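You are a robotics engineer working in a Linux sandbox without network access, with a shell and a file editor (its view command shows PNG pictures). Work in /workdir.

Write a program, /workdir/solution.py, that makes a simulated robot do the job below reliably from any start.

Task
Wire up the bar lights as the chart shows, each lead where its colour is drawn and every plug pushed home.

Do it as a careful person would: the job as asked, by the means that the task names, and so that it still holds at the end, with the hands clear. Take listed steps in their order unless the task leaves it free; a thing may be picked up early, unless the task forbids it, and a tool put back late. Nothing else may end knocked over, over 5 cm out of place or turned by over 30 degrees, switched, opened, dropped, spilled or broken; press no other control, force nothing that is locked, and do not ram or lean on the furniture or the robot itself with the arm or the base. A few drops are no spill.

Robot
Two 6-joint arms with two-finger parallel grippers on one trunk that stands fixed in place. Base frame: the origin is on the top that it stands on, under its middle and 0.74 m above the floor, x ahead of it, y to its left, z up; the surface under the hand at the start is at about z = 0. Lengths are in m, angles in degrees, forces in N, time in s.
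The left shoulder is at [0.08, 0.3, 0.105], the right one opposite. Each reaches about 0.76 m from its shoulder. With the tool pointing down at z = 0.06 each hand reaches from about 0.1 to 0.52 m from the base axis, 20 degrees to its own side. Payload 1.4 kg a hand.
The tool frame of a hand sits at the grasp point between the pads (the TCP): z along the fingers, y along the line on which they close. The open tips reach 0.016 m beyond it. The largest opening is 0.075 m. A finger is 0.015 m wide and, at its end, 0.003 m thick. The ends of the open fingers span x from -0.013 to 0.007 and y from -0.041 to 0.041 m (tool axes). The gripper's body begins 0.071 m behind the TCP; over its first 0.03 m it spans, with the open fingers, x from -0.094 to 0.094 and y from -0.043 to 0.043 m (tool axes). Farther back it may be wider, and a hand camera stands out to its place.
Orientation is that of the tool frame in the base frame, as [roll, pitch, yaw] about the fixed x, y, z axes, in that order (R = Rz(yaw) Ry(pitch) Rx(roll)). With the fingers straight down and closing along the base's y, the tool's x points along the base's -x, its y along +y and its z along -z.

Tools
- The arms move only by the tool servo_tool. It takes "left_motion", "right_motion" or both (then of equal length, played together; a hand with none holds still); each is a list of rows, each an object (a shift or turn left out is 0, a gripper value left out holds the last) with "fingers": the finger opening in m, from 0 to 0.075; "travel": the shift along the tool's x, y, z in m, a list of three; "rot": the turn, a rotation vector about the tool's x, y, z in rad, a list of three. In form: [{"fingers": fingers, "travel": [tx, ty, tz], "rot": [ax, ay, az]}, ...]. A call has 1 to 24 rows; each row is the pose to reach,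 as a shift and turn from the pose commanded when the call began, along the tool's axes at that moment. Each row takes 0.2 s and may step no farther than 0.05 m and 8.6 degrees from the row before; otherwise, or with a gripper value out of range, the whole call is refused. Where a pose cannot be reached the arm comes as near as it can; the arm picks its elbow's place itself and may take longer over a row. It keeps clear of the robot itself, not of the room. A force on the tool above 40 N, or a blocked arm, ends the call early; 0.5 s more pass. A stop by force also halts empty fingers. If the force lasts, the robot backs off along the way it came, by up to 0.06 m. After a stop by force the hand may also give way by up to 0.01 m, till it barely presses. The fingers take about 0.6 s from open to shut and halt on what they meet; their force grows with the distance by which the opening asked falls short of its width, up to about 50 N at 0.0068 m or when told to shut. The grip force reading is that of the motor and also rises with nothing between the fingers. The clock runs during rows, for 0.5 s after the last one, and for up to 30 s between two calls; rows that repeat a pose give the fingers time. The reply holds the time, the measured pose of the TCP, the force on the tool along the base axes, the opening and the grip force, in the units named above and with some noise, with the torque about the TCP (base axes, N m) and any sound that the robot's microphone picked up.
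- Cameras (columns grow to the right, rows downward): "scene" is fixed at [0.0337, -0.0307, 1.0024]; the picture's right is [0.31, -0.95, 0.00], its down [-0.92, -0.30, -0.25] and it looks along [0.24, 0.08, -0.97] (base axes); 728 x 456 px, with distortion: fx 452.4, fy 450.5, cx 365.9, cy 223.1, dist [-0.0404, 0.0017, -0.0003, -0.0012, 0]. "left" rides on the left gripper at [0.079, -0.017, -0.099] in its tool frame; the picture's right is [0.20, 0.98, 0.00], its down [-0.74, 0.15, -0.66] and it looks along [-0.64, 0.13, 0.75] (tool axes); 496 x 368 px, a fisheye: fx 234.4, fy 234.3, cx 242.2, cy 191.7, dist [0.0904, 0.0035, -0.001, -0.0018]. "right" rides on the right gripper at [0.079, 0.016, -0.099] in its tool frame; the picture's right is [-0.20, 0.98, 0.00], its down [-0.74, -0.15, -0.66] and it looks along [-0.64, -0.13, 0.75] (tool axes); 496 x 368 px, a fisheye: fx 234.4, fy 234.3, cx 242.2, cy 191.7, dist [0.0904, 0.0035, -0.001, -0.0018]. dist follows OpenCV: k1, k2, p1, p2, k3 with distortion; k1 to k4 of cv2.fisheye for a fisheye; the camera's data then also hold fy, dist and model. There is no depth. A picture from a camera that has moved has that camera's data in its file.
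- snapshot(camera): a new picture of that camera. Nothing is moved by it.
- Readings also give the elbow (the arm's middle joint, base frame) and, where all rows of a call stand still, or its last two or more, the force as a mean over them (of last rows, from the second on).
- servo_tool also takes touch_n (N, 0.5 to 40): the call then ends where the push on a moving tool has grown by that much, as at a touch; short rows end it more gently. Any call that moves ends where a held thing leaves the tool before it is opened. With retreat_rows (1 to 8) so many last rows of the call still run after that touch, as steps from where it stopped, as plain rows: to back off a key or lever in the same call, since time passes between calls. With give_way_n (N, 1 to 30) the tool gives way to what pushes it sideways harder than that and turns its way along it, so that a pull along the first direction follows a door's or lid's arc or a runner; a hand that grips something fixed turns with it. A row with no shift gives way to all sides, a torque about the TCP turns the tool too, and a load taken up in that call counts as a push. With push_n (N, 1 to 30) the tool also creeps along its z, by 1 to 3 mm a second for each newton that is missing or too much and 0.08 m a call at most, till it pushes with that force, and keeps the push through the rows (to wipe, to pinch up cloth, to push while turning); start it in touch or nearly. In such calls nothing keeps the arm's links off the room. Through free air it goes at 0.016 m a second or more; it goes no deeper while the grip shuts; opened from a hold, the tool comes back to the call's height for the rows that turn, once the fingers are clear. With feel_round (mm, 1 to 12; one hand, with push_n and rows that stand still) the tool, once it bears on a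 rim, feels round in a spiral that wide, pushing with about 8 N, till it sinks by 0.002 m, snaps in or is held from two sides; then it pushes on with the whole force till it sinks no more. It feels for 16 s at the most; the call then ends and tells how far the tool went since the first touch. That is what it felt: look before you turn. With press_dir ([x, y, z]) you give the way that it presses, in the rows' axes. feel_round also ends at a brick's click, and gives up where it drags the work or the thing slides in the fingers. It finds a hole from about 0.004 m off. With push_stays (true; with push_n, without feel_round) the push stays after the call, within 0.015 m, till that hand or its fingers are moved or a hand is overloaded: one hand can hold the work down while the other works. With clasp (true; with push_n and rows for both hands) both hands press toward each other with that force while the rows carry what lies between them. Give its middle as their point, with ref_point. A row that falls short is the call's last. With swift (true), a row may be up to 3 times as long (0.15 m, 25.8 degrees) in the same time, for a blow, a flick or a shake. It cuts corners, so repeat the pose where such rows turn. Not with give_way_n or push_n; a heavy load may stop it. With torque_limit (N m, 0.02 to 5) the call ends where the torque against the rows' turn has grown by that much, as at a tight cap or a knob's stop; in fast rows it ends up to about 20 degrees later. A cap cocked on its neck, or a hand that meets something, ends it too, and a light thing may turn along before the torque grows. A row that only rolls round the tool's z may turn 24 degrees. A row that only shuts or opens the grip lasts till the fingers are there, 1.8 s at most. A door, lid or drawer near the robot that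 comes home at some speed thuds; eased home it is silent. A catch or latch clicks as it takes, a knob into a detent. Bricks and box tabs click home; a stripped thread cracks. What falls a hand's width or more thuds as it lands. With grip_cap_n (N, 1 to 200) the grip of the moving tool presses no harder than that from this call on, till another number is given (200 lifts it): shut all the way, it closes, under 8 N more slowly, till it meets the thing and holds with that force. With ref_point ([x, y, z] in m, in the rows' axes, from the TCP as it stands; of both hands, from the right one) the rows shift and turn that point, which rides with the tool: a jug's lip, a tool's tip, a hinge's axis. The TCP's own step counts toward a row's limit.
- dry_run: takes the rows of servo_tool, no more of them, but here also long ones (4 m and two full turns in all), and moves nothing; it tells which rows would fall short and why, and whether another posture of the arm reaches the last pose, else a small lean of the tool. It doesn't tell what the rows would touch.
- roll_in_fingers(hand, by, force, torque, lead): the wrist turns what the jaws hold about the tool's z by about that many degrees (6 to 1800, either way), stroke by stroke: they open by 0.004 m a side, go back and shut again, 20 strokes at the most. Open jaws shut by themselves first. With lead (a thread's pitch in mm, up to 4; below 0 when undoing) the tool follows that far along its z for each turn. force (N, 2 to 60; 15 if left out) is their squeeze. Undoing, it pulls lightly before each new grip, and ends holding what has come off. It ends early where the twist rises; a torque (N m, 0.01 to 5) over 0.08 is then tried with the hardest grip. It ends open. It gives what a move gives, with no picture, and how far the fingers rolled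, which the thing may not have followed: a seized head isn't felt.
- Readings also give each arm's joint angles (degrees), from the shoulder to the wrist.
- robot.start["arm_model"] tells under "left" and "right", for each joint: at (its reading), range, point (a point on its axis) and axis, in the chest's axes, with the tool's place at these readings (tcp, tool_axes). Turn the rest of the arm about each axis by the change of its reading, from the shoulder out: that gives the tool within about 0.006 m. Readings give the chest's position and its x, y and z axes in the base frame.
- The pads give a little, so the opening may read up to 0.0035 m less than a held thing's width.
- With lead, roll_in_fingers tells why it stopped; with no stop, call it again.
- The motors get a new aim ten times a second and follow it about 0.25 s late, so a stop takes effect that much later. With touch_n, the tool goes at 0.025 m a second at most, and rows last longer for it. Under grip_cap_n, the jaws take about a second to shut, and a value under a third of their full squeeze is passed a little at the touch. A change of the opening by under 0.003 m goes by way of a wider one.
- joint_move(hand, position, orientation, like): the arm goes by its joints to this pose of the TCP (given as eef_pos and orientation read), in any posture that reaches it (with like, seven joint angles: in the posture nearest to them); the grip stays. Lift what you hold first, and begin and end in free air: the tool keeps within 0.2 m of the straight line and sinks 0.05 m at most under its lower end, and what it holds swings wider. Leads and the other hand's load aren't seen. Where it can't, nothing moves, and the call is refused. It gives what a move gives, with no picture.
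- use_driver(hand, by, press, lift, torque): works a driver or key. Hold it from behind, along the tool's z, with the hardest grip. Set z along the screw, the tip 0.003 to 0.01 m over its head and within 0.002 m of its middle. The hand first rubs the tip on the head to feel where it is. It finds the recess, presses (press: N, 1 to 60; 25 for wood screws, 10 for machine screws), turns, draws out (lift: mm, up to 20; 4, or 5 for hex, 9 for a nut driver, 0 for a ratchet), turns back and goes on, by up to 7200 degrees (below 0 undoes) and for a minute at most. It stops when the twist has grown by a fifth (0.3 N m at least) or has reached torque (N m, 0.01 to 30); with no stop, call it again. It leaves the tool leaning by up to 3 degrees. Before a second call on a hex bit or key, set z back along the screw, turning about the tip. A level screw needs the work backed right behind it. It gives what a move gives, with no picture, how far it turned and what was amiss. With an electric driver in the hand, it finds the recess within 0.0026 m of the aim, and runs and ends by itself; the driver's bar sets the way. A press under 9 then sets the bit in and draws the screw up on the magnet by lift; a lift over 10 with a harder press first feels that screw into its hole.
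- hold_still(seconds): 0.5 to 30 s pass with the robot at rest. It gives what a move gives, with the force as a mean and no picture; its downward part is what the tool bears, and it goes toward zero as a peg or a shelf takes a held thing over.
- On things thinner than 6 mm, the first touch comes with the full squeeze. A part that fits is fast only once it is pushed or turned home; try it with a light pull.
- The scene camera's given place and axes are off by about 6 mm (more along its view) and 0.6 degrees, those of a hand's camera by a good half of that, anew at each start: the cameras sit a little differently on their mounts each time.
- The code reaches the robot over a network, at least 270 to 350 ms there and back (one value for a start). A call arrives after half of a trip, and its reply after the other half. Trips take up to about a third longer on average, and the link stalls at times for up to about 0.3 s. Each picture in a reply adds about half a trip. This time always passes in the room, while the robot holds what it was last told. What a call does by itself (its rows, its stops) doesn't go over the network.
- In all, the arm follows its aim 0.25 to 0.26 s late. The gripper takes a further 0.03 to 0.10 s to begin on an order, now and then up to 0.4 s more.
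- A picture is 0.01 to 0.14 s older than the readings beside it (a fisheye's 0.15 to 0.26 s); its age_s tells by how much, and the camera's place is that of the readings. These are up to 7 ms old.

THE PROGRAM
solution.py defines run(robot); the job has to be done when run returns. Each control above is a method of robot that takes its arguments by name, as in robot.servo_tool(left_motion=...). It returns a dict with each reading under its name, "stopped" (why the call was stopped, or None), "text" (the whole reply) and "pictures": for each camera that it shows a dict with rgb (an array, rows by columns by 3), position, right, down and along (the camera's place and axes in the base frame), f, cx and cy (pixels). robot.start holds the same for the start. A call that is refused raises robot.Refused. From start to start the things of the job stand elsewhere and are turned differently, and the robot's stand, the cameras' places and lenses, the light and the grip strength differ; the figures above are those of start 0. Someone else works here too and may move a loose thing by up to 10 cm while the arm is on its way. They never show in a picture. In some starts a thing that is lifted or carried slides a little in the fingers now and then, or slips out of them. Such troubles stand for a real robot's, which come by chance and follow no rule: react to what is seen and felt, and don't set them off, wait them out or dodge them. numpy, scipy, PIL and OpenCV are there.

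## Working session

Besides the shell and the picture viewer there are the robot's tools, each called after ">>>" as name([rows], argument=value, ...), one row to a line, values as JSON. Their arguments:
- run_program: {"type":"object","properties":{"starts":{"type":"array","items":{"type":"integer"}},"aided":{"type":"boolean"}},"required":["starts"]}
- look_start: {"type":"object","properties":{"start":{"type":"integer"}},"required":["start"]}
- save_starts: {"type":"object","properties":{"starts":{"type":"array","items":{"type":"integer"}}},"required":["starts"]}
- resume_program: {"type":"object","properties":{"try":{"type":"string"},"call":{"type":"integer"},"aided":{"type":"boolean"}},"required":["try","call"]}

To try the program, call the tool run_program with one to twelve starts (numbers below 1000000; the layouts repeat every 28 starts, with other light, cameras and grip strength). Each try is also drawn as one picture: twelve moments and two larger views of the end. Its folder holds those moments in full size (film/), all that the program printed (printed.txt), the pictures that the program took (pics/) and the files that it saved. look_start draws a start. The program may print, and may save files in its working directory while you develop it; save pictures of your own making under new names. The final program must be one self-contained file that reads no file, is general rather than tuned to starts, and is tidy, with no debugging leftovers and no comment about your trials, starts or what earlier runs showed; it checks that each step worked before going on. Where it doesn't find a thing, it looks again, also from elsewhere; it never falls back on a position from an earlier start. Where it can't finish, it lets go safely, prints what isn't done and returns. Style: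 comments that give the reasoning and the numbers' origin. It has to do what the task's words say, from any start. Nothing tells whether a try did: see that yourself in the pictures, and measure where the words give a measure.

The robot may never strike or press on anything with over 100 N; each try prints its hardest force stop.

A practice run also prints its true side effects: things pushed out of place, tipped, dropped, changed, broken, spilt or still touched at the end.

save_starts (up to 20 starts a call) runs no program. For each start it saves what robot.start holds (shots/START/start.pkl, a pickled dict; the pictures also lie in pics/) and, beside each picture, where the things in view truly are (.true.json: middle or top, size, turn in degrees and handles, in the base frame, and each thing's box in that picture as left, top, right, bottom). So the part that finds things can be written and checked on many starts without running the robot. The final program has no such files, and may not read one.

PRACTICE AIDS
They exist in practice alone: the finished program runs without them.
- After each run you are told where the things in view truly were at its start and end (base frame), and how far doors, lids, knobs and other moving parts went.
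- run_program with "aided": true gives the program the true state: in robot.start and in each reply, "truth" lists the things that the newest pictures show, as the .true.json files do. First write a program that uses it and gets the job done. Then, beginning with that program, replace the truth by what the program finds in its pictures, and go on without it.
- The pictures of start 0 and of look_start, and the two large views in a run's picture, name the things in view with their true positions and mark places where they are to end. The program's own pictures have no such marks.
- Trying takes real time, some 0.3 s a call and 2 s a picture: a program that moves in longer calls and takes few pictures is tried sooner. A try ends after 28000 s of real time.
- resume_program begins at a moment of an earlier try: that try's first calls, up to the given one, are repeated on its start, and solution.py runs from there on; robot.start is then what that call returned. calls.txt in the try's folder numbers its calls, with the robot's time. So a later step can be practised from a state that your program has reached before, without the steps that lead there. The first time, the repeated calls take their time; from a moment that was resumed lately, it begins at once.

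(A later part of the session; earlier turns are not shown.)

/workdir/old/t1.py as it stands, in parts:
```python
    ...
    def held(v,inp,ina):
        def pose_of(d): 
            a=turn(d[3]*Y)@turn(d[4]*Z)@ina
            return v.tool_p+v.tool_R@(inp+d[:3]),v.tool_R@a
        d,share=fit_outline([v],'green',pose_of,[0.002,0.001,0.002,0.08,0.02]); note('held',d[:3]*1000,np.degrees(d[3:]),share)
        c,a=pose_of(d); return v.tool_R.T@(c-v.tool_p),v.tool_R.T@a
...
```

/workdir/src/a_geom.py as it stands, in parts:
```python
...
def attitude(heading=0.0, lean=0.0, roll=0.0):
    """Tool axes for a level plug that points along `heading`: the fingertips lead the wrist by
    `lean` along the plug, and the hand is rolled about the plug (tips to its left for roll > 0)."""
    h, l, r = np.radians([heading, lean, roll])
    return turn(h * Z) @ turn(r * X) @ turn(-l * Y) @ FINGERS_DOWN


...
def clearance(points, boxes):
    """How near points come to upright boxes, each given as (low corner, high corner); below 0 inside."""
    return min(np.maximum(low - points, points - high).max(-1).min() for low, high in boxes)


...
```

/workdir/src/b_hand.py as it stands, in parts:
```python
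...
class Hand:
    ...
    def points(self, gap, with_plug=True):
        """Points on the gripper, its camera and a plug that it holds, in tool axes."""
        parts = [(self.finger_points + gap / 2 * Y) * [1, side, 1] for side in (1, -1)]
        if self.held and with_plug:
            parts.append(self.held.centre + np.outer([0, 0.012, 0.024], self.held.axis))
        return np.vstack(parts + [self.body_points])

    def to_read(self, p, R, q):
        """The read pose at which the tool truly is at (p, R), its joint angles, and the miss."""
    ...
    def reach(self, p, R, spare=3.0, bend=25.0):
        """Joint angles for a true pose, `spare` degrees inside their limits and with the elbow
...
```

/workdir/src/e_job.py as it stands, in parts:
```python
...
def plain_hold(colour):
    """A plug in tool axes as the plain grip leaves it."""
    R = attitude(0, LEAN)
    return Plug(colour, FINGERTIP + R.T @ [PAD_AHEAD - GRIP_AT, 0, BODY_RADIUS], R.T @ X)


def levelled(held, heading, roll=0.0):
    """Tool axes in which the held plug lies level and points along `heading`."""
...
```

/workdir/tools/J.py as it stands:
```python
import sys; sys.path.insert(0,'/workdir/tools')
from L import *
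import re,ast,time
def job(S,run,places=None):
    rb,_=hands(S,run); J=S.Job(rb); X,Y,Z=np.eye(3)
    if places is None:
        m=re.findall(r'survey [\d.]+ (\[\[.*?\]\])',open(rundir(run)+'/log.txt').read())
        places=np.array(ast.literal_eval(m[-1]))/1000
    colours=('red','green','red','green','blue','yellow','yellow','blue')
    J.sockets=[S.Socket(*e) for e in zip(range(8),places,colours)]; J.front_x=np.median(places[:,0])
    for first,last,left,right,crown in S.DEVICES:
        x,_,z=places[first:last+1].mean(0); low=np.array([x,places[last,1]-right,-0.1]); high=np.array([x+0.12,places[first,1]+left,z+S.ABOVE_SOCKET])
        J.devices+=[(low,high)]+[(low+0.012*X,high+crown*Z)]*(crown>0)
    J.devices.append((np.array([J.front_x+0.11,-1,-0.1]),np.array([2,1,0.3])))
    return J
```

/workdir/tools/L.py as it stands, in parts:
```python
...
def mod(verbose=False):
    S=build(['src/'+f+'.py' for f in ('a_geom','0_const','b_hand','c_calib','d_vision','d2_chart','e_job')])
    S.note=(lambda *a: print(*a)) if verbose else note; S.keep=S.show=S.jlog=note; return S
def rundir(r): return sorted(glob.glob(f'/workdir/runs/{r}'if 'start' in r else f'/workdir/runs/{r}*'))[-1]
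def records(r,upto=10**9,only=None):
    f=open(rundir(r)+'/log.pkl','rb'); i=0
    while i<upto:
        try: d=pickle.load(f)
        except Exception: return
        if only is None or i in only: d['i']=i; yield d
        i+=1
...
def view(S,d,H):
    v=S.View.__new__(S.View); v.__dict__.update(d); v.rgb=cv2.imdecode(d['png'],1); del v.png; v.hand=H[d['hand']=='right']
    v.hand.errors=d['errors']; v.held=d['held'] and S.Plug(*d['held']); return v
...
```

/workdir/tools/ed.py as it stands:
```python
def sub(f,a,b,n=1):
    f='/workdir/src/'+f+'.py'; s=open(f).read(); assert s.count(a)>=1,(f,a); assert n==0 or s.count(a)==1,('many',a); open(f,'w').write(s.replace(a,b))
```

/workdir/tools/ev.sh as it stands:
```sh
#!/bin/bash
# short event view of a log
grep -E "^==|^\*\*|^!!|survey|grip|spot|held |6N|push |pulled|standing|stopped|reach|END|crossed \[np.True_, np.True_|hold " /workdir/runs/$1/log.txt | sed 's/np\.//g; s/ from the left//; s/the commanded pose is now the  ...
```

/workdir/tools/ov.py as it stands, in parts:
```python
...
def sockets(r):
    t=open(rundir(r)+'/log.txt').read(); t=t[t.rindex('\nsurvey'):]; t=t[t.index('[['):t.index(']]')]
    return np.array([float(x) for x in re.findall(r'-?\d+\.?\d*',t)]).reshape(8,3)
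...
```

View /workdir/runs/015_start14/film.png

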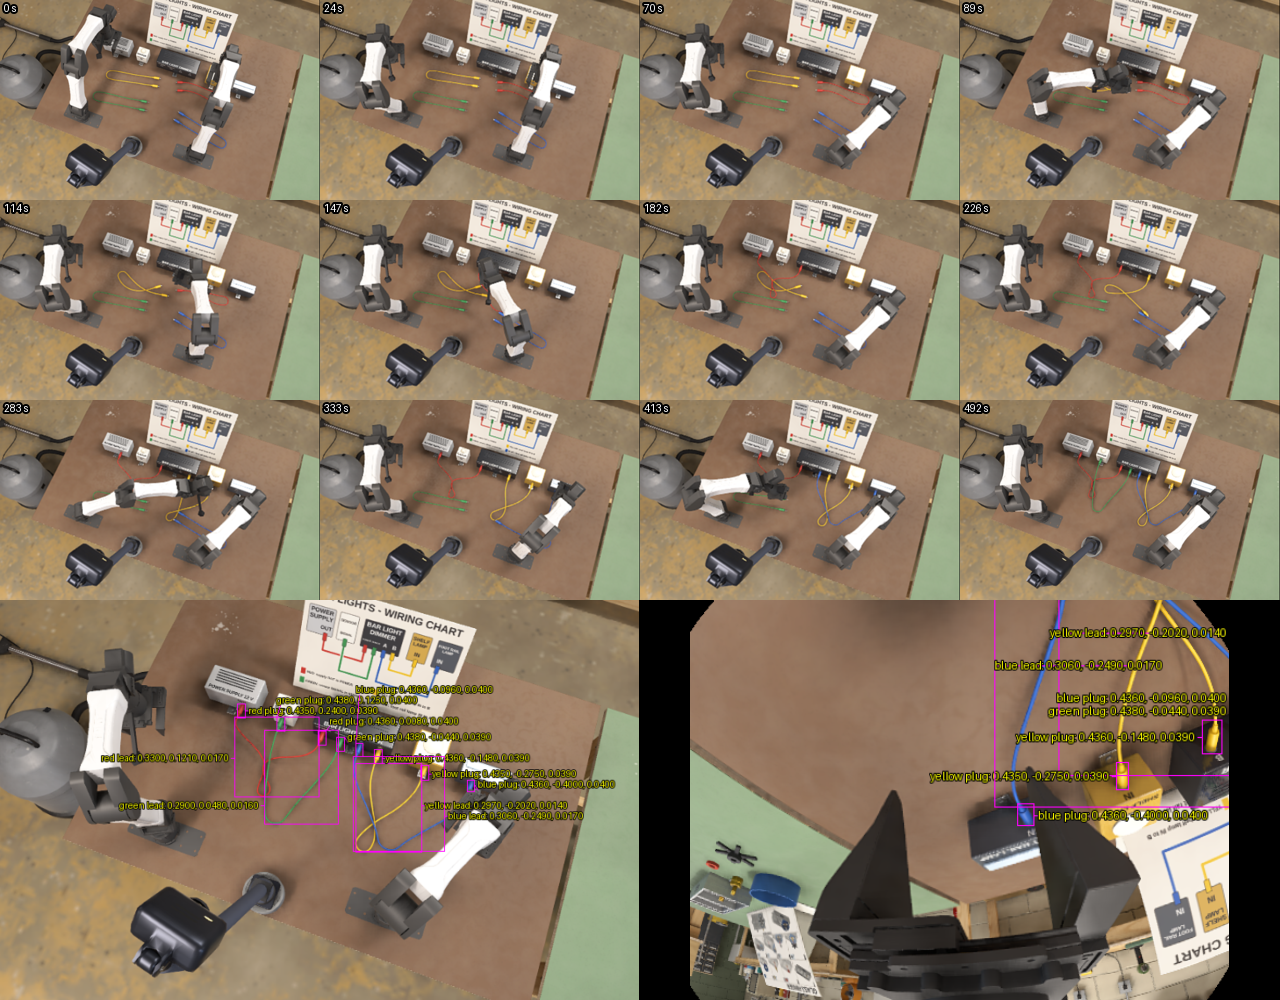

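```bash
cd /workdir; cat > /tmp/t4.py <<'E'
import sys; sys.path.insert(0,'/workdir/tools')
from J import *
S=mod(True)
for run in ('015_start4','015_start1','015_start9'):
    J=job(S,run); H=J.hands
    for d in records(run):
        if d['tag']!='survey': H[d['hand']=='right'].errors=d['errors']
    print(run,H[1].errors.round(3))
    for s in J.sockets[6:]:
      h=H[1]; held=S.plain_hold(s.colour)
      for roll in (0,10,30):
        R=S.levelled(held,0,-roll*h.side); p=s.place-R@held.front; q=h.reach(p,R,0,0); g=h.first_q.copy()
        _,_,q2,miss=h.to_read(p,R,g)
        print(s,roll,None if q is None else np.degrees(q).round(),np.degrees(q2).round(),miss,round(S.clearance(p+h.points(0.014,False)@R.T,J.devices)*1000,1))
E
python3 /tmp/t4.py; tail -30 runs/015_start4/log.txt | grep -v "File\|\^\|loose" | cut -c1-150 | head -8
```

```text
015_start4 [-0.003 -0.017  0.004  0.03  -0.016 -0.036 -0.    -0.003 -0.003 -0.002  0.008  0.004  0.04   0.028  0.02   0.     0.002  0.   ]
socket 7 from the left (yellow) 0 [ 23.   5. 120.  20. 104.  21.] [ 23.   5. 120.  20. 104.  21.] 2.8969798224841983e-07 7.2
socket 7 from the left (yellow) 10 [ 18.   3. 124.  15.  93.  22.] [ 18.   3. 124.  15.  93.  22.] 2.812141274745366e-07 7.2
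socket 7 from the left (yellow) 30 [  7.   2. 131.   4.  71.  26.] [  7.   2. 131.   4.  71.  26.] 2.2950062011531169e-07 5.7
socket 8 from the left (blue) 0 [ -0.  -1. 127.  17.  91.   2.] [ -0.  -1. 127.  17.  91.   2.] 1.8036646542304905e-07 7.2
socket 8 from the left (blue) 10 [ -6.  -0. 127.  17.  79.   3.] [ -6.  -0. 127.  17.  79.   3.] 2.4451811815721363e-07 7.2
socket 8 from the left (blue) 30 [-16.   5. 126.  16.  57.   5.] [-16.   5. 126.  16.  57.   5.] 5.822812825291697e-07 5.7
015_start1 [-0.008  0.015 -0.008 -0.001 -0.04  -0.052 -0.001 -0.002 -0.001  0.004  0.001  0.003  0.015  0.029  0.023  0.     0.002 -0.   ]
socket 7 from the left (yellow) 0 [  5.   1. 126.  17.  95.   7.] [  5.   1. 126.  17.  95.   7.] 6.48539075614507e-07 7.2
socket 7 from the left (yellow) 10 [ -0.   1. 127.  16.  84.   8.] [ -0.   1. 127.  16.  84.   8.] 5.888833268435817e-07 7.2
socket 7 from the left (yellow) 30 [-11.   5. 128.  12.  61.  11.] [-11.   5. 128.  12.  61.  11.] 3.6071968312994203e-07 5.7
socket 8 from the left (blue) 0 [-18.   4. 122.  19.  82. -12.] [-18.   4. 122.  19.  82. -12.] 1.228382543690548e-07 7.2
socket 8 from the left (blue) 10 [-23.   7. 119.  23.  71. -11.] [-23.   7. 119.  23.  71. -11.] 3.903605642615099e-07 7.2
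socket 8 from the left (blue) 30 [-31.  16. 111.  30.  52. -11.] [-31.  16. 111.  30.  52. -11.] 2.701309092395775e-06 5.7
015_start9 [-0.005  0.003  0.003 -0.022 -0.016  0.017 -0.002  0.003 -0.003 -0.001  0.004  0.012  0.03   0.023  0.015  0.     0.    -0.001]
socket 7 from the left (yellow) 0 [ 23.   8. 118.  21. 104.  18.] [ 23.   8. 118.  21. 104.  18.] 3.4984133921265503e-07 7.2
socket 7 from the left (yellow) 10 [ 18.   6. 122.  16.  93.  19.] [ 18.   6. 122.  16.  93.  19.] 4.658241497639483e-05 7.2
socket 7 from the left (yellow) 30 [  8.   5. 129.   5.  72.  24.] [  8.   5. 129.   5.  72.  24.] 1.9070570969928215e-07 5.7
socket 8 from the left (blue) 0 [  0.   2. 125.  18.  91.  -1.] [  0.   2. 125.  18.  91.  -1.] 4.090473382327267e-05 7.2
socket 8 from the left (blue) 10 [ -5.   3. 125.  18.  80.   0.] [ -5.   3. 125.  18.  80.   0.] 4.813569456094489e-05 7.2
socket 8 from the left (blue) 30 [-15.   7. 124.  16.  58.   3.] [-15.   7. 124.  16.  58.   3.] 1.6272628334560465e-07 5.7
Traceback (most recent call last):
```

```bash
cd /workdir; tools/ev.sh 015_start0 | grep -v "spot" | cut -c1-110 | awk '/grip/{g=$0;next} /hold /{print g " |" $0; next} {print}' | cut -c1-150
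```

```text
survey 0.896 [[449.0, 339.0, 40.0], [450.0, 224.0, 39.0], [450.0, 107.0, 39.0], [450.0, 55.0, 40.0], [448.0, 3
== socket 6 (yellow) try 0 plug [0.412 0.119 0.006] -108.707 
  grip left [-0.005, 35.0, 12.0, 18.0, 0.03] 0.49 |   hold [ 0.5  0.  -2.1] 31.307 table -0.415
   held True [ 2.4 -0.   0.2] 34.254
    6N [-7.7 -1.7  0. ] [-3.7 -4.2  1.5] False
    push 17 [-0.26  -0.812  0.363] [ 2.3 -2.1  0. ] True [-0.178 -0.318  0.041]
   standing out yellow 0.94 0.837 [0.163 0.214 0.005] 0.533
** IN socket 6 (yellow)
== socket 7 (yellow) try 0 plug [0.416 0.046 0.006] -11.865 
  grip left [-0.005, 35.0, 0.0, 0.0, 0.03] 0.0 |   hold [4.1 0.  0.1] 34.895 table -0.775
   held True [ 2.1  0.  -0.4] 36.703
    6N [-12.8  -1.2   1.7] [-7.4  0.5 -0.4] False
    push 17 [-3.1  1.5  1.1] [  7.2 -11.7   2.1] True [-0.782 -0.953  0.542]
      ** call 87 144.3 ["left hand out of reach, approached as far as the arm can: row 3 (row 3: the arm can't
   standing out yellow 0.56 3.289 [2.7 1.4 0.1] 0.267
** IN socket 7 (yellow)
== socket 3 (red) try 0 plug [ 0.358 -0.026  0.006] 121.088 
  grip right [-0.005, 20.0, 0.0, 0.0, 0.03] 1.0 |   hold [-1.6  0.   2.4] 19.817 table 0.457
  grip right [-0.005, 35.0, 0.0, -18.0, 0.03] 0.43 |   hold [-1.253  0.    -0.162] 35.243 table 0.847
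   held True [-2.1  0.   0.8] 40.173
    6N [-8.2  0.2  0.6] [-5.1  3.4  1. ] False
    push 17 [-0.012 -0.675  1.47 ] [-2.9 -6.8 -2.5] True [ 0.255 -0.48  -0.216]
   standing out red 0.79 -2.424 [ 0.4  2.1 -0. ] 0.733
** IN socket 3 (red)
== socket 1 (red) try 0 plug [ 0.315 -0.049  0.006] 121.626 
!! SETBACK the plug isn't where it was
== socket 1 (red) try 1 plug [0.251 0.006 0.006] 121.758 
  grip right [-0.005, 35.0, 0.0, 0.0, 0.03] 4.0 |   hold [-1.087  0.    -0.297] 35.096 table 2.163
  grip left [-0.005, 35.0, 0.0, 0.0, 0.03] 0.0 |   hold [-2.   0.  -0.3] 35.132 table 1.52
   held True [-4.  -0.   0.4] 41.577
  grip left [-0.005, 35.0, 0.0, 0.0, 0.03] 0.0 |   hold [ 0.14   0.    -0.101] 35.144 table 0.413
   held True [-1.9  0.   1.5] 44.382
== socket 1 (red) try 4 plug [ 0.337 -0.023  0.006] -24.119 
  grip left [-0.005, 35.0, 0.0, 0.0, 0.03] 0.01 |   hold [-1.411  0.    -0.191] 35.366 table 0.815
   held True [-2.9  0.   1.7] 44.569
  grip left [-0.005, 35.0, 0.0, 0.0, 0.03] 0.01 |   hold [-1.8  0.  -0.2] 35.209 table 1.026
   held True [-3.1  0.   1.7] 44.106
  grip left [-0.005, 35.0, 0.0, 0.0, 0.03] 0.01 |   hold [-1.148  0.    -0.2  ] 35.427 table 0.836
   held True [-2.6  0.   1.4] 43.54
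== socket 2 (green) try 0 plug [0.29  0.129 0.006] -91.595 
  grip left [-0.008, 35.0, 0.0, 0.0, 0.021] 0.3 |   hold [ 0.053  0.    -0.421] 35.426 table 1.652
   crossed [True_, True_] 1
   held True [2.1 0.  0.6] 37.463
  grip left [-0.005, 35.0, 0.0, 0.0, 0.03] 0.0 |   hold [-1.8  0.  -0.2] 35.017 table 0.897
   held True [-1.033 -0.     0.514] 37.202
  grip left [-0.005, 35.0, 0.0, 0.0, 0.03] 0.0 |   hold [-0.616  0.    -0.274] 35.423 table 0.915
   held True [-0.166  0.     0.185] 36.872
== socket 2 (green) try 3 plug [0.331 0.14  0.006] -45.391 
  grip left [-0.005, 35.0, 0.0, 0.0, 0.03] 0.0 |   hold [-1.5  0.  -0.2] 35.35 table 1.044
   held True [-0.272 -0.     0.672] 37.855
  grip left [-0.005, 35.0, 0.0, 0.0, 0.03] 0.0 |   hold [-2.1  0.  -0.2] 35.253 table 0.93
   held True [-1.6 -0.   0.5] 37.814
  grip left [-0.005, 35.0, 0.0, 0.0, 0.03] 0.0 |   hold [-1.321  0.    -0.204] 34.946 table 1.026
   held True [-0.799  0.     0.475] 37.192
== socket 1 (red) try 7 plug [ 0.329 -0.027  0.006] -33.521 
  grip left [-0.005, 35.0, 0.0, 0.0, 0.03] 0.01 |   hold [-0.405  0.    -0.186] 35.023 table 1.002
   held True [-1.4  0.   1.6] 43.442
  grip left [-0.005, 35.0, 0.0, 0.0, 0.03] 0.01 |   hold [-1.8  0.  -0.2] 35.011 table 1.03
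   held True [-2.9  0.   1.7] 43.854
  grip left [-0.005, 35.0, 0.0, 0.0, 0.03] 0.01 |   hold [-1.331  0.    -0.201] 35.325 table 0.84
   held True [-2.1 -0.   1.7] 43.782
== socket 8 (blue) try 0 plug [ 0.223 -0.05   0.006] 98.006 
  grip right [-0.036, 20.0, 0.0, 0.0, 0.03] 1.75 |   hold [25.4  0.   9.6] 20.123 table 2.268
  grip right [-0.005, 35.0, 0.0, 0.0, 0.021] 0.15 |   hold [-3.9  0.  -0.3] 34.863 table 2.378
   held True [-4.4 -0.  -0.4] 35.042
    6N [-9.1 -0.8 -0.7] [-8.5 -0.3 -1.2] False
    push 17 [-1.9 -0.3  0.5] [ 6.8  0.6 -1.2] True [ 0.173 -0.239 -0.179]
   standing out blue 0.93 0.194 [1.8 0.1 0. ] 0.633
** IN socket 8 (blue)
== socket 5 (blue) try 0 plug [ 0.182 -0.063  0.006] 98.66 
  grip right [-0.005, 35.0, 0.0, 0.0, 0.021] 0.15 |   hold [-2.6  0.  -0.3] 34.905 table 2.221
   held True [-2.3 -0.  -0.1] 35.325
    6N [-9.8 -1.  -1.7] [-2.3  4.5  3.3] False
    push 17 [ 2.6 -0.6 -0.7] [ 0.3  0.7 -0.5] False [-0.165  0.477  0.153]
    push 22 [ 3.6 -1.7 -4.6] [-1.4 -0.7 -0.2] False [0.02  0.391 0.065]
    push 27 [ 3.6  0.3 -5.8] [-0.5 -0.2 -0.5] False [ 0.119  0.299 -0.083]
      ** call 467 746.5 ['stopped: stopped in row 9 (right hand): the force on the tool passed its limit at 40
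    push 31 [14.3  9.5  1.5] [-2.9 -1.8  0.4] False [ 0.   3.8 -0.8]
    pulled [6.6 4.4 5.3] [0.8 0.3 0.8]
   held True [-2.4  0.  -0.1] 35.216
    6N [-12.2  -0.5   1.8] [-9.6 -3.  -2.3] False
    push 17 [-4.9 -2.1  1.8] [ 6.2  5.2 -0.2] True [ 0.7   -1.268 -0.396]
   standing out blue 0.88 -1.279 [1.279 0.812 0.018] 0.533
** IN socket 5 (blue)
== socket 2 (green) try 6 plug [0.329 0.14  0.006] -44.429 
  grip left [-0.005, 35.0, 0.0, 0.0, 0.03] 0.0 |   hold [-1.441  0.    -0.234] 35.256 table 0.944
   held True [-0.961 -0.     0.286] 36.913
  grip left [-0.005, 35.0, 0.0, 0.0, 0.03] 0.0 |   hold [-1.494  0.    -0.208] 35.061 table 1.005
   held True [-1.075 -0.     0.583] 37.875
  grip left [-0.005, 35.0, 0.0, 0.0, 0.03] 0.0 |   hold [-2.4  0.  -0.2] 35.053 table 0.946
   held True [-1.172 -0.     0.533] 36.72
== socket 1 (red) try 10 plug [ 0.329 -0.029  0.006] -35.007 
  grip left [-0.008, 35.0, 0.0, 0.0, 0.021] 0.31 |   hold [ 1.8  0.  -0.2] 35.129 table 0.719
   crossed [True_, True_] 1
   held True [-0.1  0.   1.5] 43.719
END real 1056.354 cpu 96.381
```

```bash
cd /workdir; PYTHONPATH=tools python3 - <<'E'
from ed import sub
sub('b_hand','np.degrees(self.chain.high - q)[2] > bend','np.degrees(q[2]) > bend')
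E
cat > tools/ev.sh <<'E'
#!/bin/bash
# short event view of a log
grep -E "^==|^\*\* IN|^!!|grip|spot|held |6N|push |pulled|stopped|reach|END|crossed \[np.True_, np.True_|hold |view.* low" /workdir/runs/$1/log.txt | sed 's/np\.//g; s/ from the left//; s/the commanded pose is now the measured one//; s/  */ /g' | awk '/grip/{g=$0;next} /view/{v=$2;next} /hold /{print g " v" v " |" $0; next} /spot/{s=$0;next} {if(s!="")print s; s=""; print}' | cut -c1-${2:-135}
E
tools/ev.sh 015_start9; echo; tools/ev.sh 015_start11 | head -120
```

```text
== socket 3 (red) try 0 plug [ 0.453 -0.112 0.006] 67.269 
 grip right [0.008, 20.0, -36.0, 18.0, 0.03] 3.57 v21 | hold [-11.9 0. -6.4] 30.055 table 0.762
 grip right [-0.005, 35.0, 0.0, 0.0, 0.03] 0.0 v26 | hold [-1.8 0. -0.3] 35.132 table 1.336
 spot [ 0.329 -0.06 0.006] 60.0 62.335 0.31
 held True [-3.1 -0. 0.6] 40.1
 6N [-9.2 2.3 0.8] [-2.2 9.1 2.6] False
 push 17 [-1.024 0.131 1.466] [-1.3 -0.7 -1.4] True [ 0.466 -0.43 -0.063]
** IN socket 3 (red)
== socket 1 (red) try 0 plug [ 0.398 -0.094 0.006] 78.546 
 grip right [-0.005, 20.0, 0.0, 0.0, 0.03] 1.0 v31 | hold [-0.3 0. 2.7] 20.137 table -0.734
 grip left [-0.005, 35.0, 0.0, 0.0, 0.03] 0.0 v36 | hold [-4.4 0. -0.4] 35.425 table 2.936
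 spot [0.269 0.08 0.006] 0.0 34.729 0.46
 crossed [True_, True_] 1
 held True [-5. -0. 0.4] 39.297
 grip left [-0.005, 35.0, 0.0, 0.0, 0.03] 0.0 v42 | hold [-3.6 0. -0.6] 35.164 table 3.0
 spot [0.249 0.1 0.006] 0.0 -0.453 0.19
 held True [-3.5 0. 0. ] 37.757
 6N [-8. 2.1 0.1] [-10.5 -2.6 -2.4] False
 push 17 [-1.7 0.7 0.9] [ 0.6 -1.6 -1.1] True [ 0.555 -0.23 0.181]
** IN socket 1 (red)
== socket 6 (yellow) try 0 plug [0.38 0.186 0.006] -81.351 
 grip left [-0.005, 35.0, 0.0, 0.0, 0.03] 0.0 v47 | hold [-1.13 0. -0.243] 35.203 table 1.063
 held True [-0.96 0. 0.072] 34.084
 6N [-10.6 -2.4 -1. ] [-8. 2.5 0.4] False
 push 17 [-2.3 -0. -0.5] [ 1.8 -0.2 1.6] True [-0.195 -0.998 -0.006]
** IN socket 6 (yellow)
== socket 7 (yellow) try 0 plug [0.331 0.17 0.006] -75.595 
 grip left [-0.005, 35.0, 0.0, 0.0, 0.03] 3.0 v52 | hold [-3.2 0. -0.4] 35.363 table 1.807
 held True [-5.2 -0. -0.7] 48.665
 ** call 174 305.6 ['stopped: stopped in row 5 (left hand): the arm was blocked; ']
 6N [-2.7 -1.4 -0.6] [-11.2 7.2 -0.8] False
 6N [-2.8 -1.1 -1.9] [-9.2 3.7 -0.9] False
 pulled [22. 22.8 2. ] [ 2.6 -5.4 0.5]
 held True [-3.1 0. -0.4] 49.358
 6N [-4.5 -0.9 1.2] [ -2.1 -11.6 1.7] False
 6N [-6.9 -1.7 5.7] [-4.2 -5.6 -0.2] False
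 push 17 [ 4. -0.8 6.5] [-1.5 4.2 -4. ] False [-0.267 0.365 -0.466]
 push 22 [ 3.7 -0.6 7. ] [-5.2 12.6 -1.7] False [ 0.192 0.77 -0.242]
 push 27 [ 2.9 -0.5 6.6] [-4.9 9.7 -1.6] False [-0.074 0.869 -0.441]
 ** call 202 361.1 ['stopped: stopped in row 9 (left hand): the force on the tool passed its limit at 40 N (the readings are from after
 push 31 [ 2.1 -0.8 6. ] [-4.4 9.3 -3.4] False [-2.3 2.7 -0.2]
 pulled [6.1 2.1 6.1] [ 5.6 -9.4 3.3]
 grip left [-0.005, 35.0, 0.0, 0.0, 0.03] 0.0 v59 | hold [-1.395 0. -0.171] 34.946 table 1.108
 spot [0.329 0.12 0.006] -60.0 -60.304 0.32
 held True [-3.4 -0. -0.5] 32.399
 6N [-9.3 -3.5 -0.1] [-8.2 1.9 2.3] False
 push 17 [-1.8 -1.1 -0.1] [-2.6 5.4 -2.3] True [-0.672 -0.729 0.356]
 ** call 232 409.7 ["left hand out of reach, approached as far as the arm can: row 3 (row 3: the arm can't take that pose from this pos
** IN socket 7 (yellow)
== socket 2 (green) try 0 plug [ 0.271 -0.081 0.006] -138.804 
 grip left [-0.036, 20.0, 0.0, 180.0, 0.021] 2.46 v64 | hold [-42.6 0. -8.6] -160.027 table 1.978
 crossed [True_, True_] 1
 spot [0.229 0.08 0.006] 135.0 149.316 0.46
 ** call 260 468.8 ['stopped: stopped in row 1 (right hand): the force on the tool passed its limit at 40 N (the readings are from afte
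 grip right [-0.036, 20.0, 0.0, 0.0, 0.03] 1.79 v69 | hold [26.2 0. 6.3] 20.018 table 3.0
 spot [0.329 0.14 0.006] 0.0 58.457 0.38
!! SETBACK the plug isn't where it was
== socket 4 (green) try 0 plug [0.218 0.1 0.006] 123.498 
!! SETBACK the plug isn't where it was
== socket 2 (green) try 3 plug [ 0.223 -0.015 0.006] -108.125 
 grip left [-0.005, 35.0, 0.0, 0.0, 0.03] 3.01 v79 | hold [-2.3 0. -3.7] 34.755 table 3.0
 crossed [True_, True_] 1
 held True [-1.6 0. -3.4] 34.113
 6N [-15.4 -0.9 1.1] [-10.9 0.7 -1.2] False
 push 17 [-4.6 -0.6 2.1] [ 1.2 -0.3 -1.5] True [-0.164 -0.206 0.282]
** IN socket 2 (green)
== socket 4 (green) try 1 plug [0.367 0.211 0.006] 1.069 
 grip left [-0.036, 20.0, 0.0, 0.0, 0.03] 1.75 v84 | hold [25.7 0. 9.7] 20.094 table 1.473
 crossed [True_, True_] 1
 grip left [-0.005, 35.0, 0.0, 0.0, 0.03] 0.0 v89 | hold [-2.6 0. -0.3] 35.12 table 1.62
 spot [0.329 0.2 0.006] 0.0 -0.223 0.14
 crossed [True_, True_] 1
 held True [-0.888 0. 0.392] 36.21
 6N [-6.8 -0.3 0.3] [-7. -2.2 2. ] False
 push 17 [ 9.2 -0.7 5.3] [-5.5 1.8 0.7] False [ 0.8 2.2 -0.8]
 push 22 [ 9.2 -1. 5.9] [-3.5 2.1 -0.5] False [ 0.5 2.3 -0.8]
 push 27 [ 9.2 -1.1 5.8] [ 0.9 -2.4 1. ] False [ 0.8 2.7 -0.6]
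 ** call 339 601.1 ['stopped: stopped in row 9 (left hand): the force on the tool passed its limit at 40 N (the readings are from after
 push 31 [ 23.8 -10.5 13. ] [-1.8 1.8 0.6] False [ 1. 6.1 -0.4]
 pulled [10.5 -6.5 19.7] [ 1.3 -1.2 1.5]
 held True [-1.9 -0. 0.5] 34.683
 6N [-13.7 -1.2 -1.5] [-13.1 4.5 -1.3] False
 push 17 [-2.5 0.1 -0.9] [ 1.6 -1.7 -1.4] True [-0.043 -0.672 0.143]
** IN socket 4 (green)
== socket 8 (blue) try 0 plug [0.173 0.023 0.006] 119.806 
!! SETBACK the fingers landed on something
== socket 8 (blue) try 1 plug [0.173 0.033 0.006] 121.632 
!! SETBACK the fingers landed on something
== socket 8 (blue) try 2 plug [0.174 0.031 0.006] 121.098 
!! SETBACK the fingers didn't close on the plug alone
== socket 8 (blue) try 3 plug [0.168 0.02 0.006] 119.895 
 grip right [-0.005, 35.0, 0.0, 0.0, 0.03] 1.01 v108 | hold [-3.4 0. -2.7] 35.472 table 3.0
 File "solution.py", line 1345, in choose_spot
END real 921.246 cpu 85.599

== socket 3 (red) try 0 plug [0.376 0.011 0.006] 103.641 aside
 grip right [-0.005, 35.0, 0.0, 0.0, 0.03] 1.01 v38 | hold [-0.295 0. -0.138] 35.117 table 0.538
 spot [0.329 0.06 0.006] 105.0 104.726 0.2
== socket 7 (yellow) try 0 plug [0.423 0.212 0.006] 59.199 
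 grip left [-0.005, 35.0, 0.0, 180.0, 0.03] 1.63 v44 | hold [-11.6 0. -0. ] -144.818 table 0.126
 grip left [-0.005, 35.0, 0.0, 0.0, 0.03] 0.0 v49 | hold [-2.8 0. -0.2] 34.511 table 1.964
 spot [0.309 0.12 0.006] -120.0 -124.95 0.38
 held True [-4.8 0. -1.1] 28.67
 grip left [-0.005, 35.0, 0.0, 0.0, 0.03] 0.0 v55 | hold [-1.5 0. -0.2] 34.744 table 1.31
 spot [0.329 0.12 0.006] -105.0 -115.841 0.24
 held True [-2.1 0. -0.3] 34.919
 6N [-13.9 -3.2 0.9] [-5.7 -0.6 0.3] False
 push 17 [-5.2 0.3 1.8] [-5.5 10. -4.8] True [-0.722 -1.007 -0.016]
 ** call 152 267.2 ["left hand out of reach, approached as far as the arm can: row 4 (row 4: the arm can't take that pose from this pos
** IN socket 7 (yellow)
== socket 6 (yellow) try 0 plug [0.41 0.137 0.006] -48.673 
 grip left [-0.005, 35.0, 0.0, 0.0, 0.03] 0.0 v60 | hold [ 2.9 0. -0. ] 34.947 table -0.286
 held True [ 0.85 0. -0.03] 40.726
 6N [-10.7 -1. -3.5] [-9.1 4.2 -0.9] False
 push 17 [ 1.8 0.6 -1.7] [-2.3 3.5 0.2] False [ 0.061 0.37 -0.334]
 push 22 [-5.8 0.9 0.4] [ 4.1 -4.6 -2.7] True [-0.387 -0.658 0.348]
** IN socket 6 (yellow)
== socket 3 (red) try 1 plug [0.335 0.052 0.006] 105.74 
 grip right [-0.005, 35.0, 0.0, 0.0, 0.03] 0.03 v65 | hold [-1.428 0. -0.219] 35.17 table 1.36
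 held False [-1.428 0. -0.219] 35.17
 6N [-10.1 2.7 -2.5] [-2.1 8.5 2.6] False
 push 17 [ 4. 3. -4.2] [-0.9 -1. 0.1] False [-0.272 0.178 0.246]
 push 22 [ 4.1 0.3 -3.7] [-3.1 -6.3 -0.6] False [-0.204 0.486 0.529]
 push 27 [ 4.2 2.1 -5.2] [-5.1 -9.2 -2.9] False [-0.074 0.026 0.128]
 ** call 203 355.9 ['stopped: stopped in row 10 (right hand): the force on the tool passed its limit at 40 N (the readings are from aft
 push 31 [ 5.6 19.6 0.8] [-5.5 -9. -2.1] False [-2. 3.3 0.3]
 pulled [15.9 10.9 10.6] [ 0.2 -0.6 0. ]
 held False [-1.428 0. -0.219] 35.17
 6N [-12.9 1.3 2.4] [-9.3 -5.8 -2.9] False
 push 17 [-3.9 -2.9 1.5] [ 5.6 10.7 -0.2] True [ 0.552 -0.812 -0.124]
** IN socket 3 (red)
== socket 1 (red) try 0 plug [ 0.34 -0.002 0.006] 62.634 
 grip left [-0.008, 35.0, 0.0, -18.0, 0.03] 2.42 v73 | hold [ 0.899 0. -0.371] 34.922 table 1.985
 held True [-1.1 0. -0.732] 47.806
 grip left [0.008, 20.0, 0.0, 0.0, 0.021] 1.75 v80 | hold [-14.2 0. -1. ] 19.788 table 1.288
 grip left [-0.005, 35.0, 0.0, 0.0, 0.03] 0.0 v85 | hold [-3.5 0. -0.3] 34.898 table 2.023
 spot [0.249 0.04 0.006] -15.0 -17.627 0.28
 held True [-2.9 -0. 0.8] 38.612
 6N [-7.2 3.2 -1.1] [-8.5 1. 3.2] False
 push 17 [0.3 2.3 0.1] [2.5 1.5 2. ] True [ 0.498 0.671 -0.02 ]
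** IN socket 1 (red)
== socket 8 (blue) try 0 plug [0.302 0.114 0.006] 117.779 
!! SETBACK the plug isn't where it was
== socket 2 (green) try 0 plug [0.278 0.162 0.006] -100.95 
 grip left [-0.008, 20.0, 0.0, 0.0, 0.021] 1.3 v93 | hold [-0.7 0. 2.7] 20.102 table 1.716
 crossed [True_, True_] 1
 grip right [-0.005, 35.0, 0.0, 0.0, 0.03] 0.05 v98 | hold [-4.9 0. -0.8] 35.176 table 3.0
 spot [0.229 0.12 0.006] 45.0 -12.367 0.3
 crossed [True_, True_] 1
 grip right [-0.005, 35.0, 0.0, 0.0, 0.03] 0.72 v104 | hold [-5.3 0. -0.9] 35.143 table 3.0
 spot [0.249 0.1 0.006] 15.0 15.033 0.14
== socket 8 (blue) try 1 plug [0.309 0.121 0.006] 119.653 
!! SETBACK the plug isn't where it was
== socket 4 (green) try 0 plug [0.25 0.099 0.006] 15.76 
 grip right [-0.005, 35.0, 0.0, 0.0, 0.03] 0.05 v111 | hold [-5.6 0. -0.8] 35.173 table 3.0
 held True [-7.6 0. -1.1] 32.889
 grip left [-0.005, 35.0, 0.0, 0.0, 0.03] 0.0 v118 | hold [-3.3 0. -0.2] 34.902 table 2.509
 spot [0.249 0.1 0.006] 15.0 15.591 0.12
 held True [-3.4 0. -0. ] 33.898
 6N [-15.9 -1.6 -0.9] [-4.9 -2.6 1.1] False
 push 17 [-5.3 -0.2 0.4] [ 4.5 -3.2 -0.7] True [ 0.081 -0.501 0.179]
** IN socket 4 (green)
== socket 8 (blue) try 2 plug [0.298 0.118 0.006] 115.7 
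 grip left [0.008, 20.0, 0.0, 162.0, 0.021] 3.87 v124 | hold [-0. 0. 2.9] -160.3 table 1.587
 crossed [True_, True_] 1
 grip left [-0.005, 35.0, 0.0, -18.0, 0.03] 0.4 v129 | hold [-2.8 0. -0.4] 35.034 table 2.019
 spot [0.289 0.18 0.006] 45.0 73.041 0.62
 held True [-2.3 -0. -0.2] 35.131
 6N [-14.9 -3.4 0.6] [-5.9 -0.3 0.8] False
 push 17 [-4.5 1.5 0.1] [ 5.8 -9.2 -1. ] True [-0.778 -0.99 0.296]
** IN socket 8 (blue)
== socket 5 (blue) try 0 plug [ 0.21 -0.023 0.006] 128.325 
 grip right [-0.005, 35.0, 0.0, 0.0, 0.03] 0.2 v136 | hold [-3.5 0. -2. ] 34.764 table 3.0
 held True [-4.8 0. -1.5] 30.904
 6N [-12.7 0.9 -3.2] [-6.2 0.7 1.1] False
 push 17 [ 1. 0.4 -2.8] [4.3 7. 1.3] False [-0.301 0.043 0.395]
 push 22 [-0.6 0.7 -5.4] [-5.7 -5.3 -1.6] False [0.114 0.229 0.047]
 push 27 [ 3.4 0.5 -3.4] [-5.2 -8.4 -3.3] False [0.271 0.213 0.257]
 ** call 460 794.0 ['stopped: stopped in row 9 (right hand): the force on the tool passed its limit at 40 N (the readings are from afte
 push 31 [ 7.1 15.8 1.2] [-0.9 -1.8 -0.2] False [-1.1 2.5 -0.3]
 pulled [10.3 12.8 4.8] [4.8 4.6 1. ]
 held True [-5.3 0. -1.4] 29.969
 grip right [-0.005, 35.0, 0.0, 0.0, 0.03] 0.0 v143 | hold [-4.4 0. -0.6] 34.912 table 3.0
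 spot [ 0.209 -0.04 0.006] 120.0 138.04 0.28
 held True [-4.5 0. -0.6] 35.087
 6N [-9.9 2.4 -2.5] [-9. -3.1 -0.7] False
 push 17 [ 4.1 -0.8 -2.5] [1.7 3.5 2.4] False [0.18 0.015 0.586]
 push 22 [ 2.3 2. -3.6] [-5.8 -7. -1.7] False [-0.06 0.12 0.102]
 push 27 [ 2.2 2.4 -6. ] [2.9 6. 1.6] False [ 0.398 -0.206 0.182]
 ** call 494 851.5 ['stopped: stopped in row 9 (right hand): the force on the tool passed its limit at 40 N (the readings are from afte
 push 31 [ 9.8 16.6 1.5] [-2.6 -3. -0.5] False [-1. 3. 0.1]
 pulled [10.4 12.2 7.4] [3.3 5.6 0.9]
 held True [-5.6 -0. 0. ] 31.17
 grip right [-0.005, 35.0, 0.0, 0.0, 0.03] 0.0 v150 | hold [-4. 0. -0.7] 35.168 table 3.0
 spot [ 0.209 -0.04 0.006] 120.0 119.27 0.19
 held True [-6. -0. -0.7] 31.629
 spot [ 0.209 -0.04 0.006] 120.0 118.853 0.2
== socket 5 (blue) try 3 plug [ 0.208 -0.036 0.006] 117.791 
 grip right [-0.005, 35.0, 0.0, 0.0, 0.03] 0.0 v156 | hold [-3.2 0. -0.7] 35.088 table 3.0
 held True [-4.7 0. -0.8] 34.105
 6N [-12.7 2.3 1.4] [-2.4 5.6 1. ] False
 push 17 [-4.6 -1.4 2.4] [ 6.7 6.8 -0.7] True [ 0.616 -1.39 0.073]
** IN socket 5 (blue)
== socket 2 (green) try 3 plug [0.139 0.12 0.006] -109.672 
 grip left [-0.005, 20.0, 0.0, 0.0, 0.03] 1.0 v161 | hold [-4. 0. 1.2] 19.422 table 3.0
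 plug = self.look_again(hand, spot, 0.05)
 return nearest([p for p in self.look(hand).plugs if p.colour == plug.colour], plug.centre, reach)
END real 1162.944 cpu 131.047
```

```bash
cd /workdir; cat > tools/hs.py <<'E'
import sys,re; sys.path.insert(0,'/workdir/tools')
from J import *
def nums(s): return [float(x) for x in re.findall(r'-?\d+\.?\d*(?:e-?\d+)?',s)]
np.set_printoptions(precision=1,suppress=True,linewidth=200)
A=[]
for run in sys.argv[1:]:
    L=open(rundir(run)+'/log.txt').read().split('\n'); want={}; last=None
    for i,l in enumerate(L):
        if '[view' in l: last=int(l.split()[1])
        if l.startswith('   hold'): hold=nums(l)
        if l.startswith('   tip'): tip=nums(l)
        if l.startswith('   ring'): ring=nums(l)
        if l.startswith('   held'): want[last]=(hold,nums(l),tip,ring)
    S=mod()
    for d in records(run,only=set(want)):
        col,c,a=d['held']; hold,held,tip,ring=want[d['i']]
        c2=S.plain_hold('red').centre+np.array(held[:3])/1000@S.attitude(0,35)
        est=d['tool_p']+d['tool_R']@c2
        T=[np.array(t[1]) for t in d['truth'] if t[0]==col+' plug']
        if not T: continue
        t=min(T,key=lambda t:np.linalg.norm(t-est))
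        A.append(np.r_[(est-t)*1000,hold[0],held[0],hold[4]])
        print(run[4:],d['i'],d['hand'][0],col[0],'y%4.0f'%(est[1]*1000),'est-true',(est-t)*1000,'hold x',hold[0],held[0],'ang',round(held[3]),'table',hold[4],'tip',np.array(tip[:3]),'ring',np.array(ring[1:]))
A=np.array(A); print(A.mean(0),A.std(0)); print(np.corrcoef(A.T).round(2)[0]*10)
E
python3 tools/hs.py 015_start14 015_start9 015_start11 015_start1 015_start4 | cut -c1-170
```

```text
start14 26 r r y -33 est-true [-1.2  1.4  0.6] hold x 1.6 0.288 ang 37 table -0.826 tip [ 407.7 -119.3    2.6] ring [0.3 0. ]
start14 31 r r y 197 est-true [ 2.4  2.3 -0.1] hold x 2.1 0.106 ang 39 table -0.837 tip [378.8 -51.   -0.7] ring [ 1.4 -0. ]
start14 36 l y y-106 est-true [ 2.5 -0.4 -1.4] hold x 1.252 1.416 ang 36 table -0.557 tip [337.9   0.   -0.4] ring [-0.4  0.1]
start14 48 l y y-201 est-true [ 5.7  1.4 -2. ] hold x -0.447 -0.393 ang 38 table 0.342 tip [268.6 -94.4   1.1] ring [-0.5 -0.9]
start14 53 r b y-436 est-true [ 3.2  2.6 -0.1] hold x 4.8 5.3 ang 37 table -0.203 tip [ 241.6 -184.9   -0.2] ring [1.3 0.8]
start14 64 r b y-136 est-true [ 4.   0.2 -0.6] hold x 1.269 1.068 ang 38 table -0.365 tip [ 290.7 -108.5    0. ] ring [-0.7  0.4]
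start14 69 l g y 166 est-true [ 0.5  0.7 -0.5] hold x 1.323 2.8 ang 38 table -0.093 tip [241.5  42.5   0.1] ring [ 0.8 -0.1]
start14 74 l g y  -4 est-true [ 2.6  1.6 -0.5] hold x 0.883 2.9 ang 37 table 0.054 tip [195.6  36.9   0.1] ring [1.7 1.2]
start9 27 r r y  68 est-true [ 2.3  1.2 -0.3] hold x -1.8 -3.1 ang 40 table 1.336 tip [328.  -60.2   1.4] ring [ 0.8 -0.2]
start9 37 l r y 378 est-true [ 0.8 -0.6  1.8] hold x -4.4 -5.0 ang 39 table 2.936 tip [265.3  78.2   2.6] ring [0.1 0.4]
start9 43 l r y 379 est-true [ 1.3 -1.2 -0. ] hold x -3.6 -3.5 ang 38 table 3.0 tip [246.   95.4   3.4] ring [ 0.2 -0. ]
start9 48 l y y  -6 est-true [ 2.9 -0.9  0.8] hold x -1.13 -0.96 ang 34 table 1.063 tip [375.2 188.1   1.5] ring [-0.4  0.4]
start9 53 l y y -74 est-true [-5.7 -4.1 -1.4] hold x -3.2 -5.2 ang 49 table 1.807 tip [326.2 177.8   2.7] ring [-4.5  0.4]
start9 54 l y y-138 est-true [ 1.   0.5 -1.2] hold x -3.2 -3.1 ang 49 table 1.807 tip [326.2 177.8   2.7] ring [1.7 1.5]
start9 60 l y y-133 est-true [ 0.8 -1.5 -1.1] hold x -1.395 -3.4 ang 32 table 1.108 tip [360.4 142.1   1.2] ring [-0.6  0.3]
start9 80 l g y 263 est-true [ 2.3  0.1 -0.9] hold x -2.3 -1.6 ang 34 table 3.0 tip [224.8  -8.    7. ] ring [ 1. -0.]
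start9 90 l g y 101 est-true [ 1.  -1.4  0.1] hold x -2.6 -0.888 ang 36 table 1.62 tip [327.6 224.1   1.9] ring [-1.  -0.6]
start9 91 l g y  95 est-true [1.5 0.7 0.3] hold x -2.6 -1.9 ang 35 table 1.62 tip [327.6 224.1   1.9] ring [1.1 0.2]
start11 50 l y y -83 est-true [ 3.2 -1.  -0.7] hold x -2.8 -4.8 ang 29 table 1.964 tip [311.8 121.2   2.1] ring [-1.9  0.7]
start11 56 l y y -81 est-true [ 4.2 -1.5 -0.5] hold x -1.5 -2.1 ang 35 table 1.31 tip [337.4 123.    1.7] ring [-0.9  0.4]
start11 61 l y y  41 est-true [ 6.1 -1.1 -0.1] hold x 2.9 0.85 ang 41 table -0.286 tip [402.3 140.4  -0.3] ring [-0.4 -0.2]
start11 67 r r y  83 est-true [ 6.1 -1.5  1.9] hold x -1.428 -1.428 ang 35 table 1.36 tip [333.7  49.6   1.6] ring [1.1 0.8]
start11 69 r r y  83 est-true [ 6.7 -1.6  0.9] hold x -1.428 -1.428 ang 35 table 1.36 tip [333.7  49.6   1.6] ring [-1.2  1.4]
start11 74 l r y 424 est-true [-2.6 -1.2 -0.4] hold x 0.899 -1.1 ang 48 table 1.985 tip [329.2  -7.8   1.9] ring [0.2 1.1]
start11 86 l r y 427 est-true [ 0.  -0.7  0.5] hold x -3.5 -2.9 ang 39 table 2.023 tip [262.   24.1   2.2] ring [0.2 1.3]
start11 112 r g y  65 est-true [ 4.9 -1.5  0.1] hold x -5.6 -7.6 ang 33 table 3.0 tip [246.   95.6   3.3] ring [-1.4  1.4]
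start11 119 l g y 146 est-true [3.  0.1 1.1] hold x -3.3 -3.4 ang 34 table 2.509 tip [243.1 100.3   2.8] ring [1.9 0.3]
start11 130 l b y-206 est-true [ 3.7 -1.7 -0.3] hold x -2.8 -2.3 ang 35 table 2.019 tip [295.  178.3   2.1] ring [-1.5 -0.4]
start11 137 r b y  13 est-true [10.5 -1.6 -1.2] hold x -3.5 -4.8 ang 31 table 3.0 tip [177.4 -53.8   4.6] ring [-1.4  1. ]
start11 138 r b y  14 est-true [ 9.6 -1.2 -1.3] hold x -3.5 -5.3 ang 30 table 3.0 tip [177.4 -53.8   4.6] ring [-1.2  0.9]
start11 144 r b y  11 est-true [ 6.  -0.1  0.1] hold x -4.4 -4.5 ang 35 table 3.0 tip [213.9 -46.7   3.9] ring [0.6 0.1]
start11 145 r b y  14 est-true [ 6.1 -1.2  0.2] hold x -4.4 -5.6 ang 31 table 3.0 tip [213.9 -46.7   3.9] ring [-1.4  0.9]
start11 151 r b y  12 est-true [ 6.8 -1.7  0.7] hold x -4.0 -6.0 ang 32 table 3.0 tip [211.3 -42.3   3.7] ring [-1.4  1.1]
start11 157 r b y  11 est-true [5. 0. 0.] hold x -3.2 -4.7 ang 34 table 3.0 tip [212.9 -42.6   3.6] ring [0.5 0.2]
start1 26 r r y -32 est-true [ 0.5  3.4 -0.2] hold x -0.966 1.0 ang 35 table 1.431 tip [ 330.8 -146.5    1.9] ring [0.9 0.2]
start1 31 r r y 197 est-true [-0.9  4.   1.3] hold x 2.1 0.739 ang 39 table -0.819 tip [ 418.8 -188.6   -0.6] ring [2.7 0.6]
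start1 37 l y y -74 est-true [ 7.6  2.7 -0.4] hold x -3.0 -3.0 ang 35 table 2.374 tip [278.8 -37.2   3.1] ring [0.2 1.3]
start4 21 l y y  -7 est-true [ 0.7 -0.9  0.8] hold x -0.2 -1.17 ang 36 table -0.246 tip [412.6  98.    3.4] ring [-0.7 -0.1]
start4 31 l y y-131 est-true [ 3.2 -1.4 -0.8] hold x -0.23 -1.8 ang 38 table 0.844 tip [331.1 114.9   0.8] ring [-1.3 -0.4]
[ 3.  -0.2 -0.1 -1.5 -2.   1.4] [3.2 1.6 0.9 2.4 2.7 1.3]
[10.  -0.7 -0.6 -2.4 -2.5  3.1]
```

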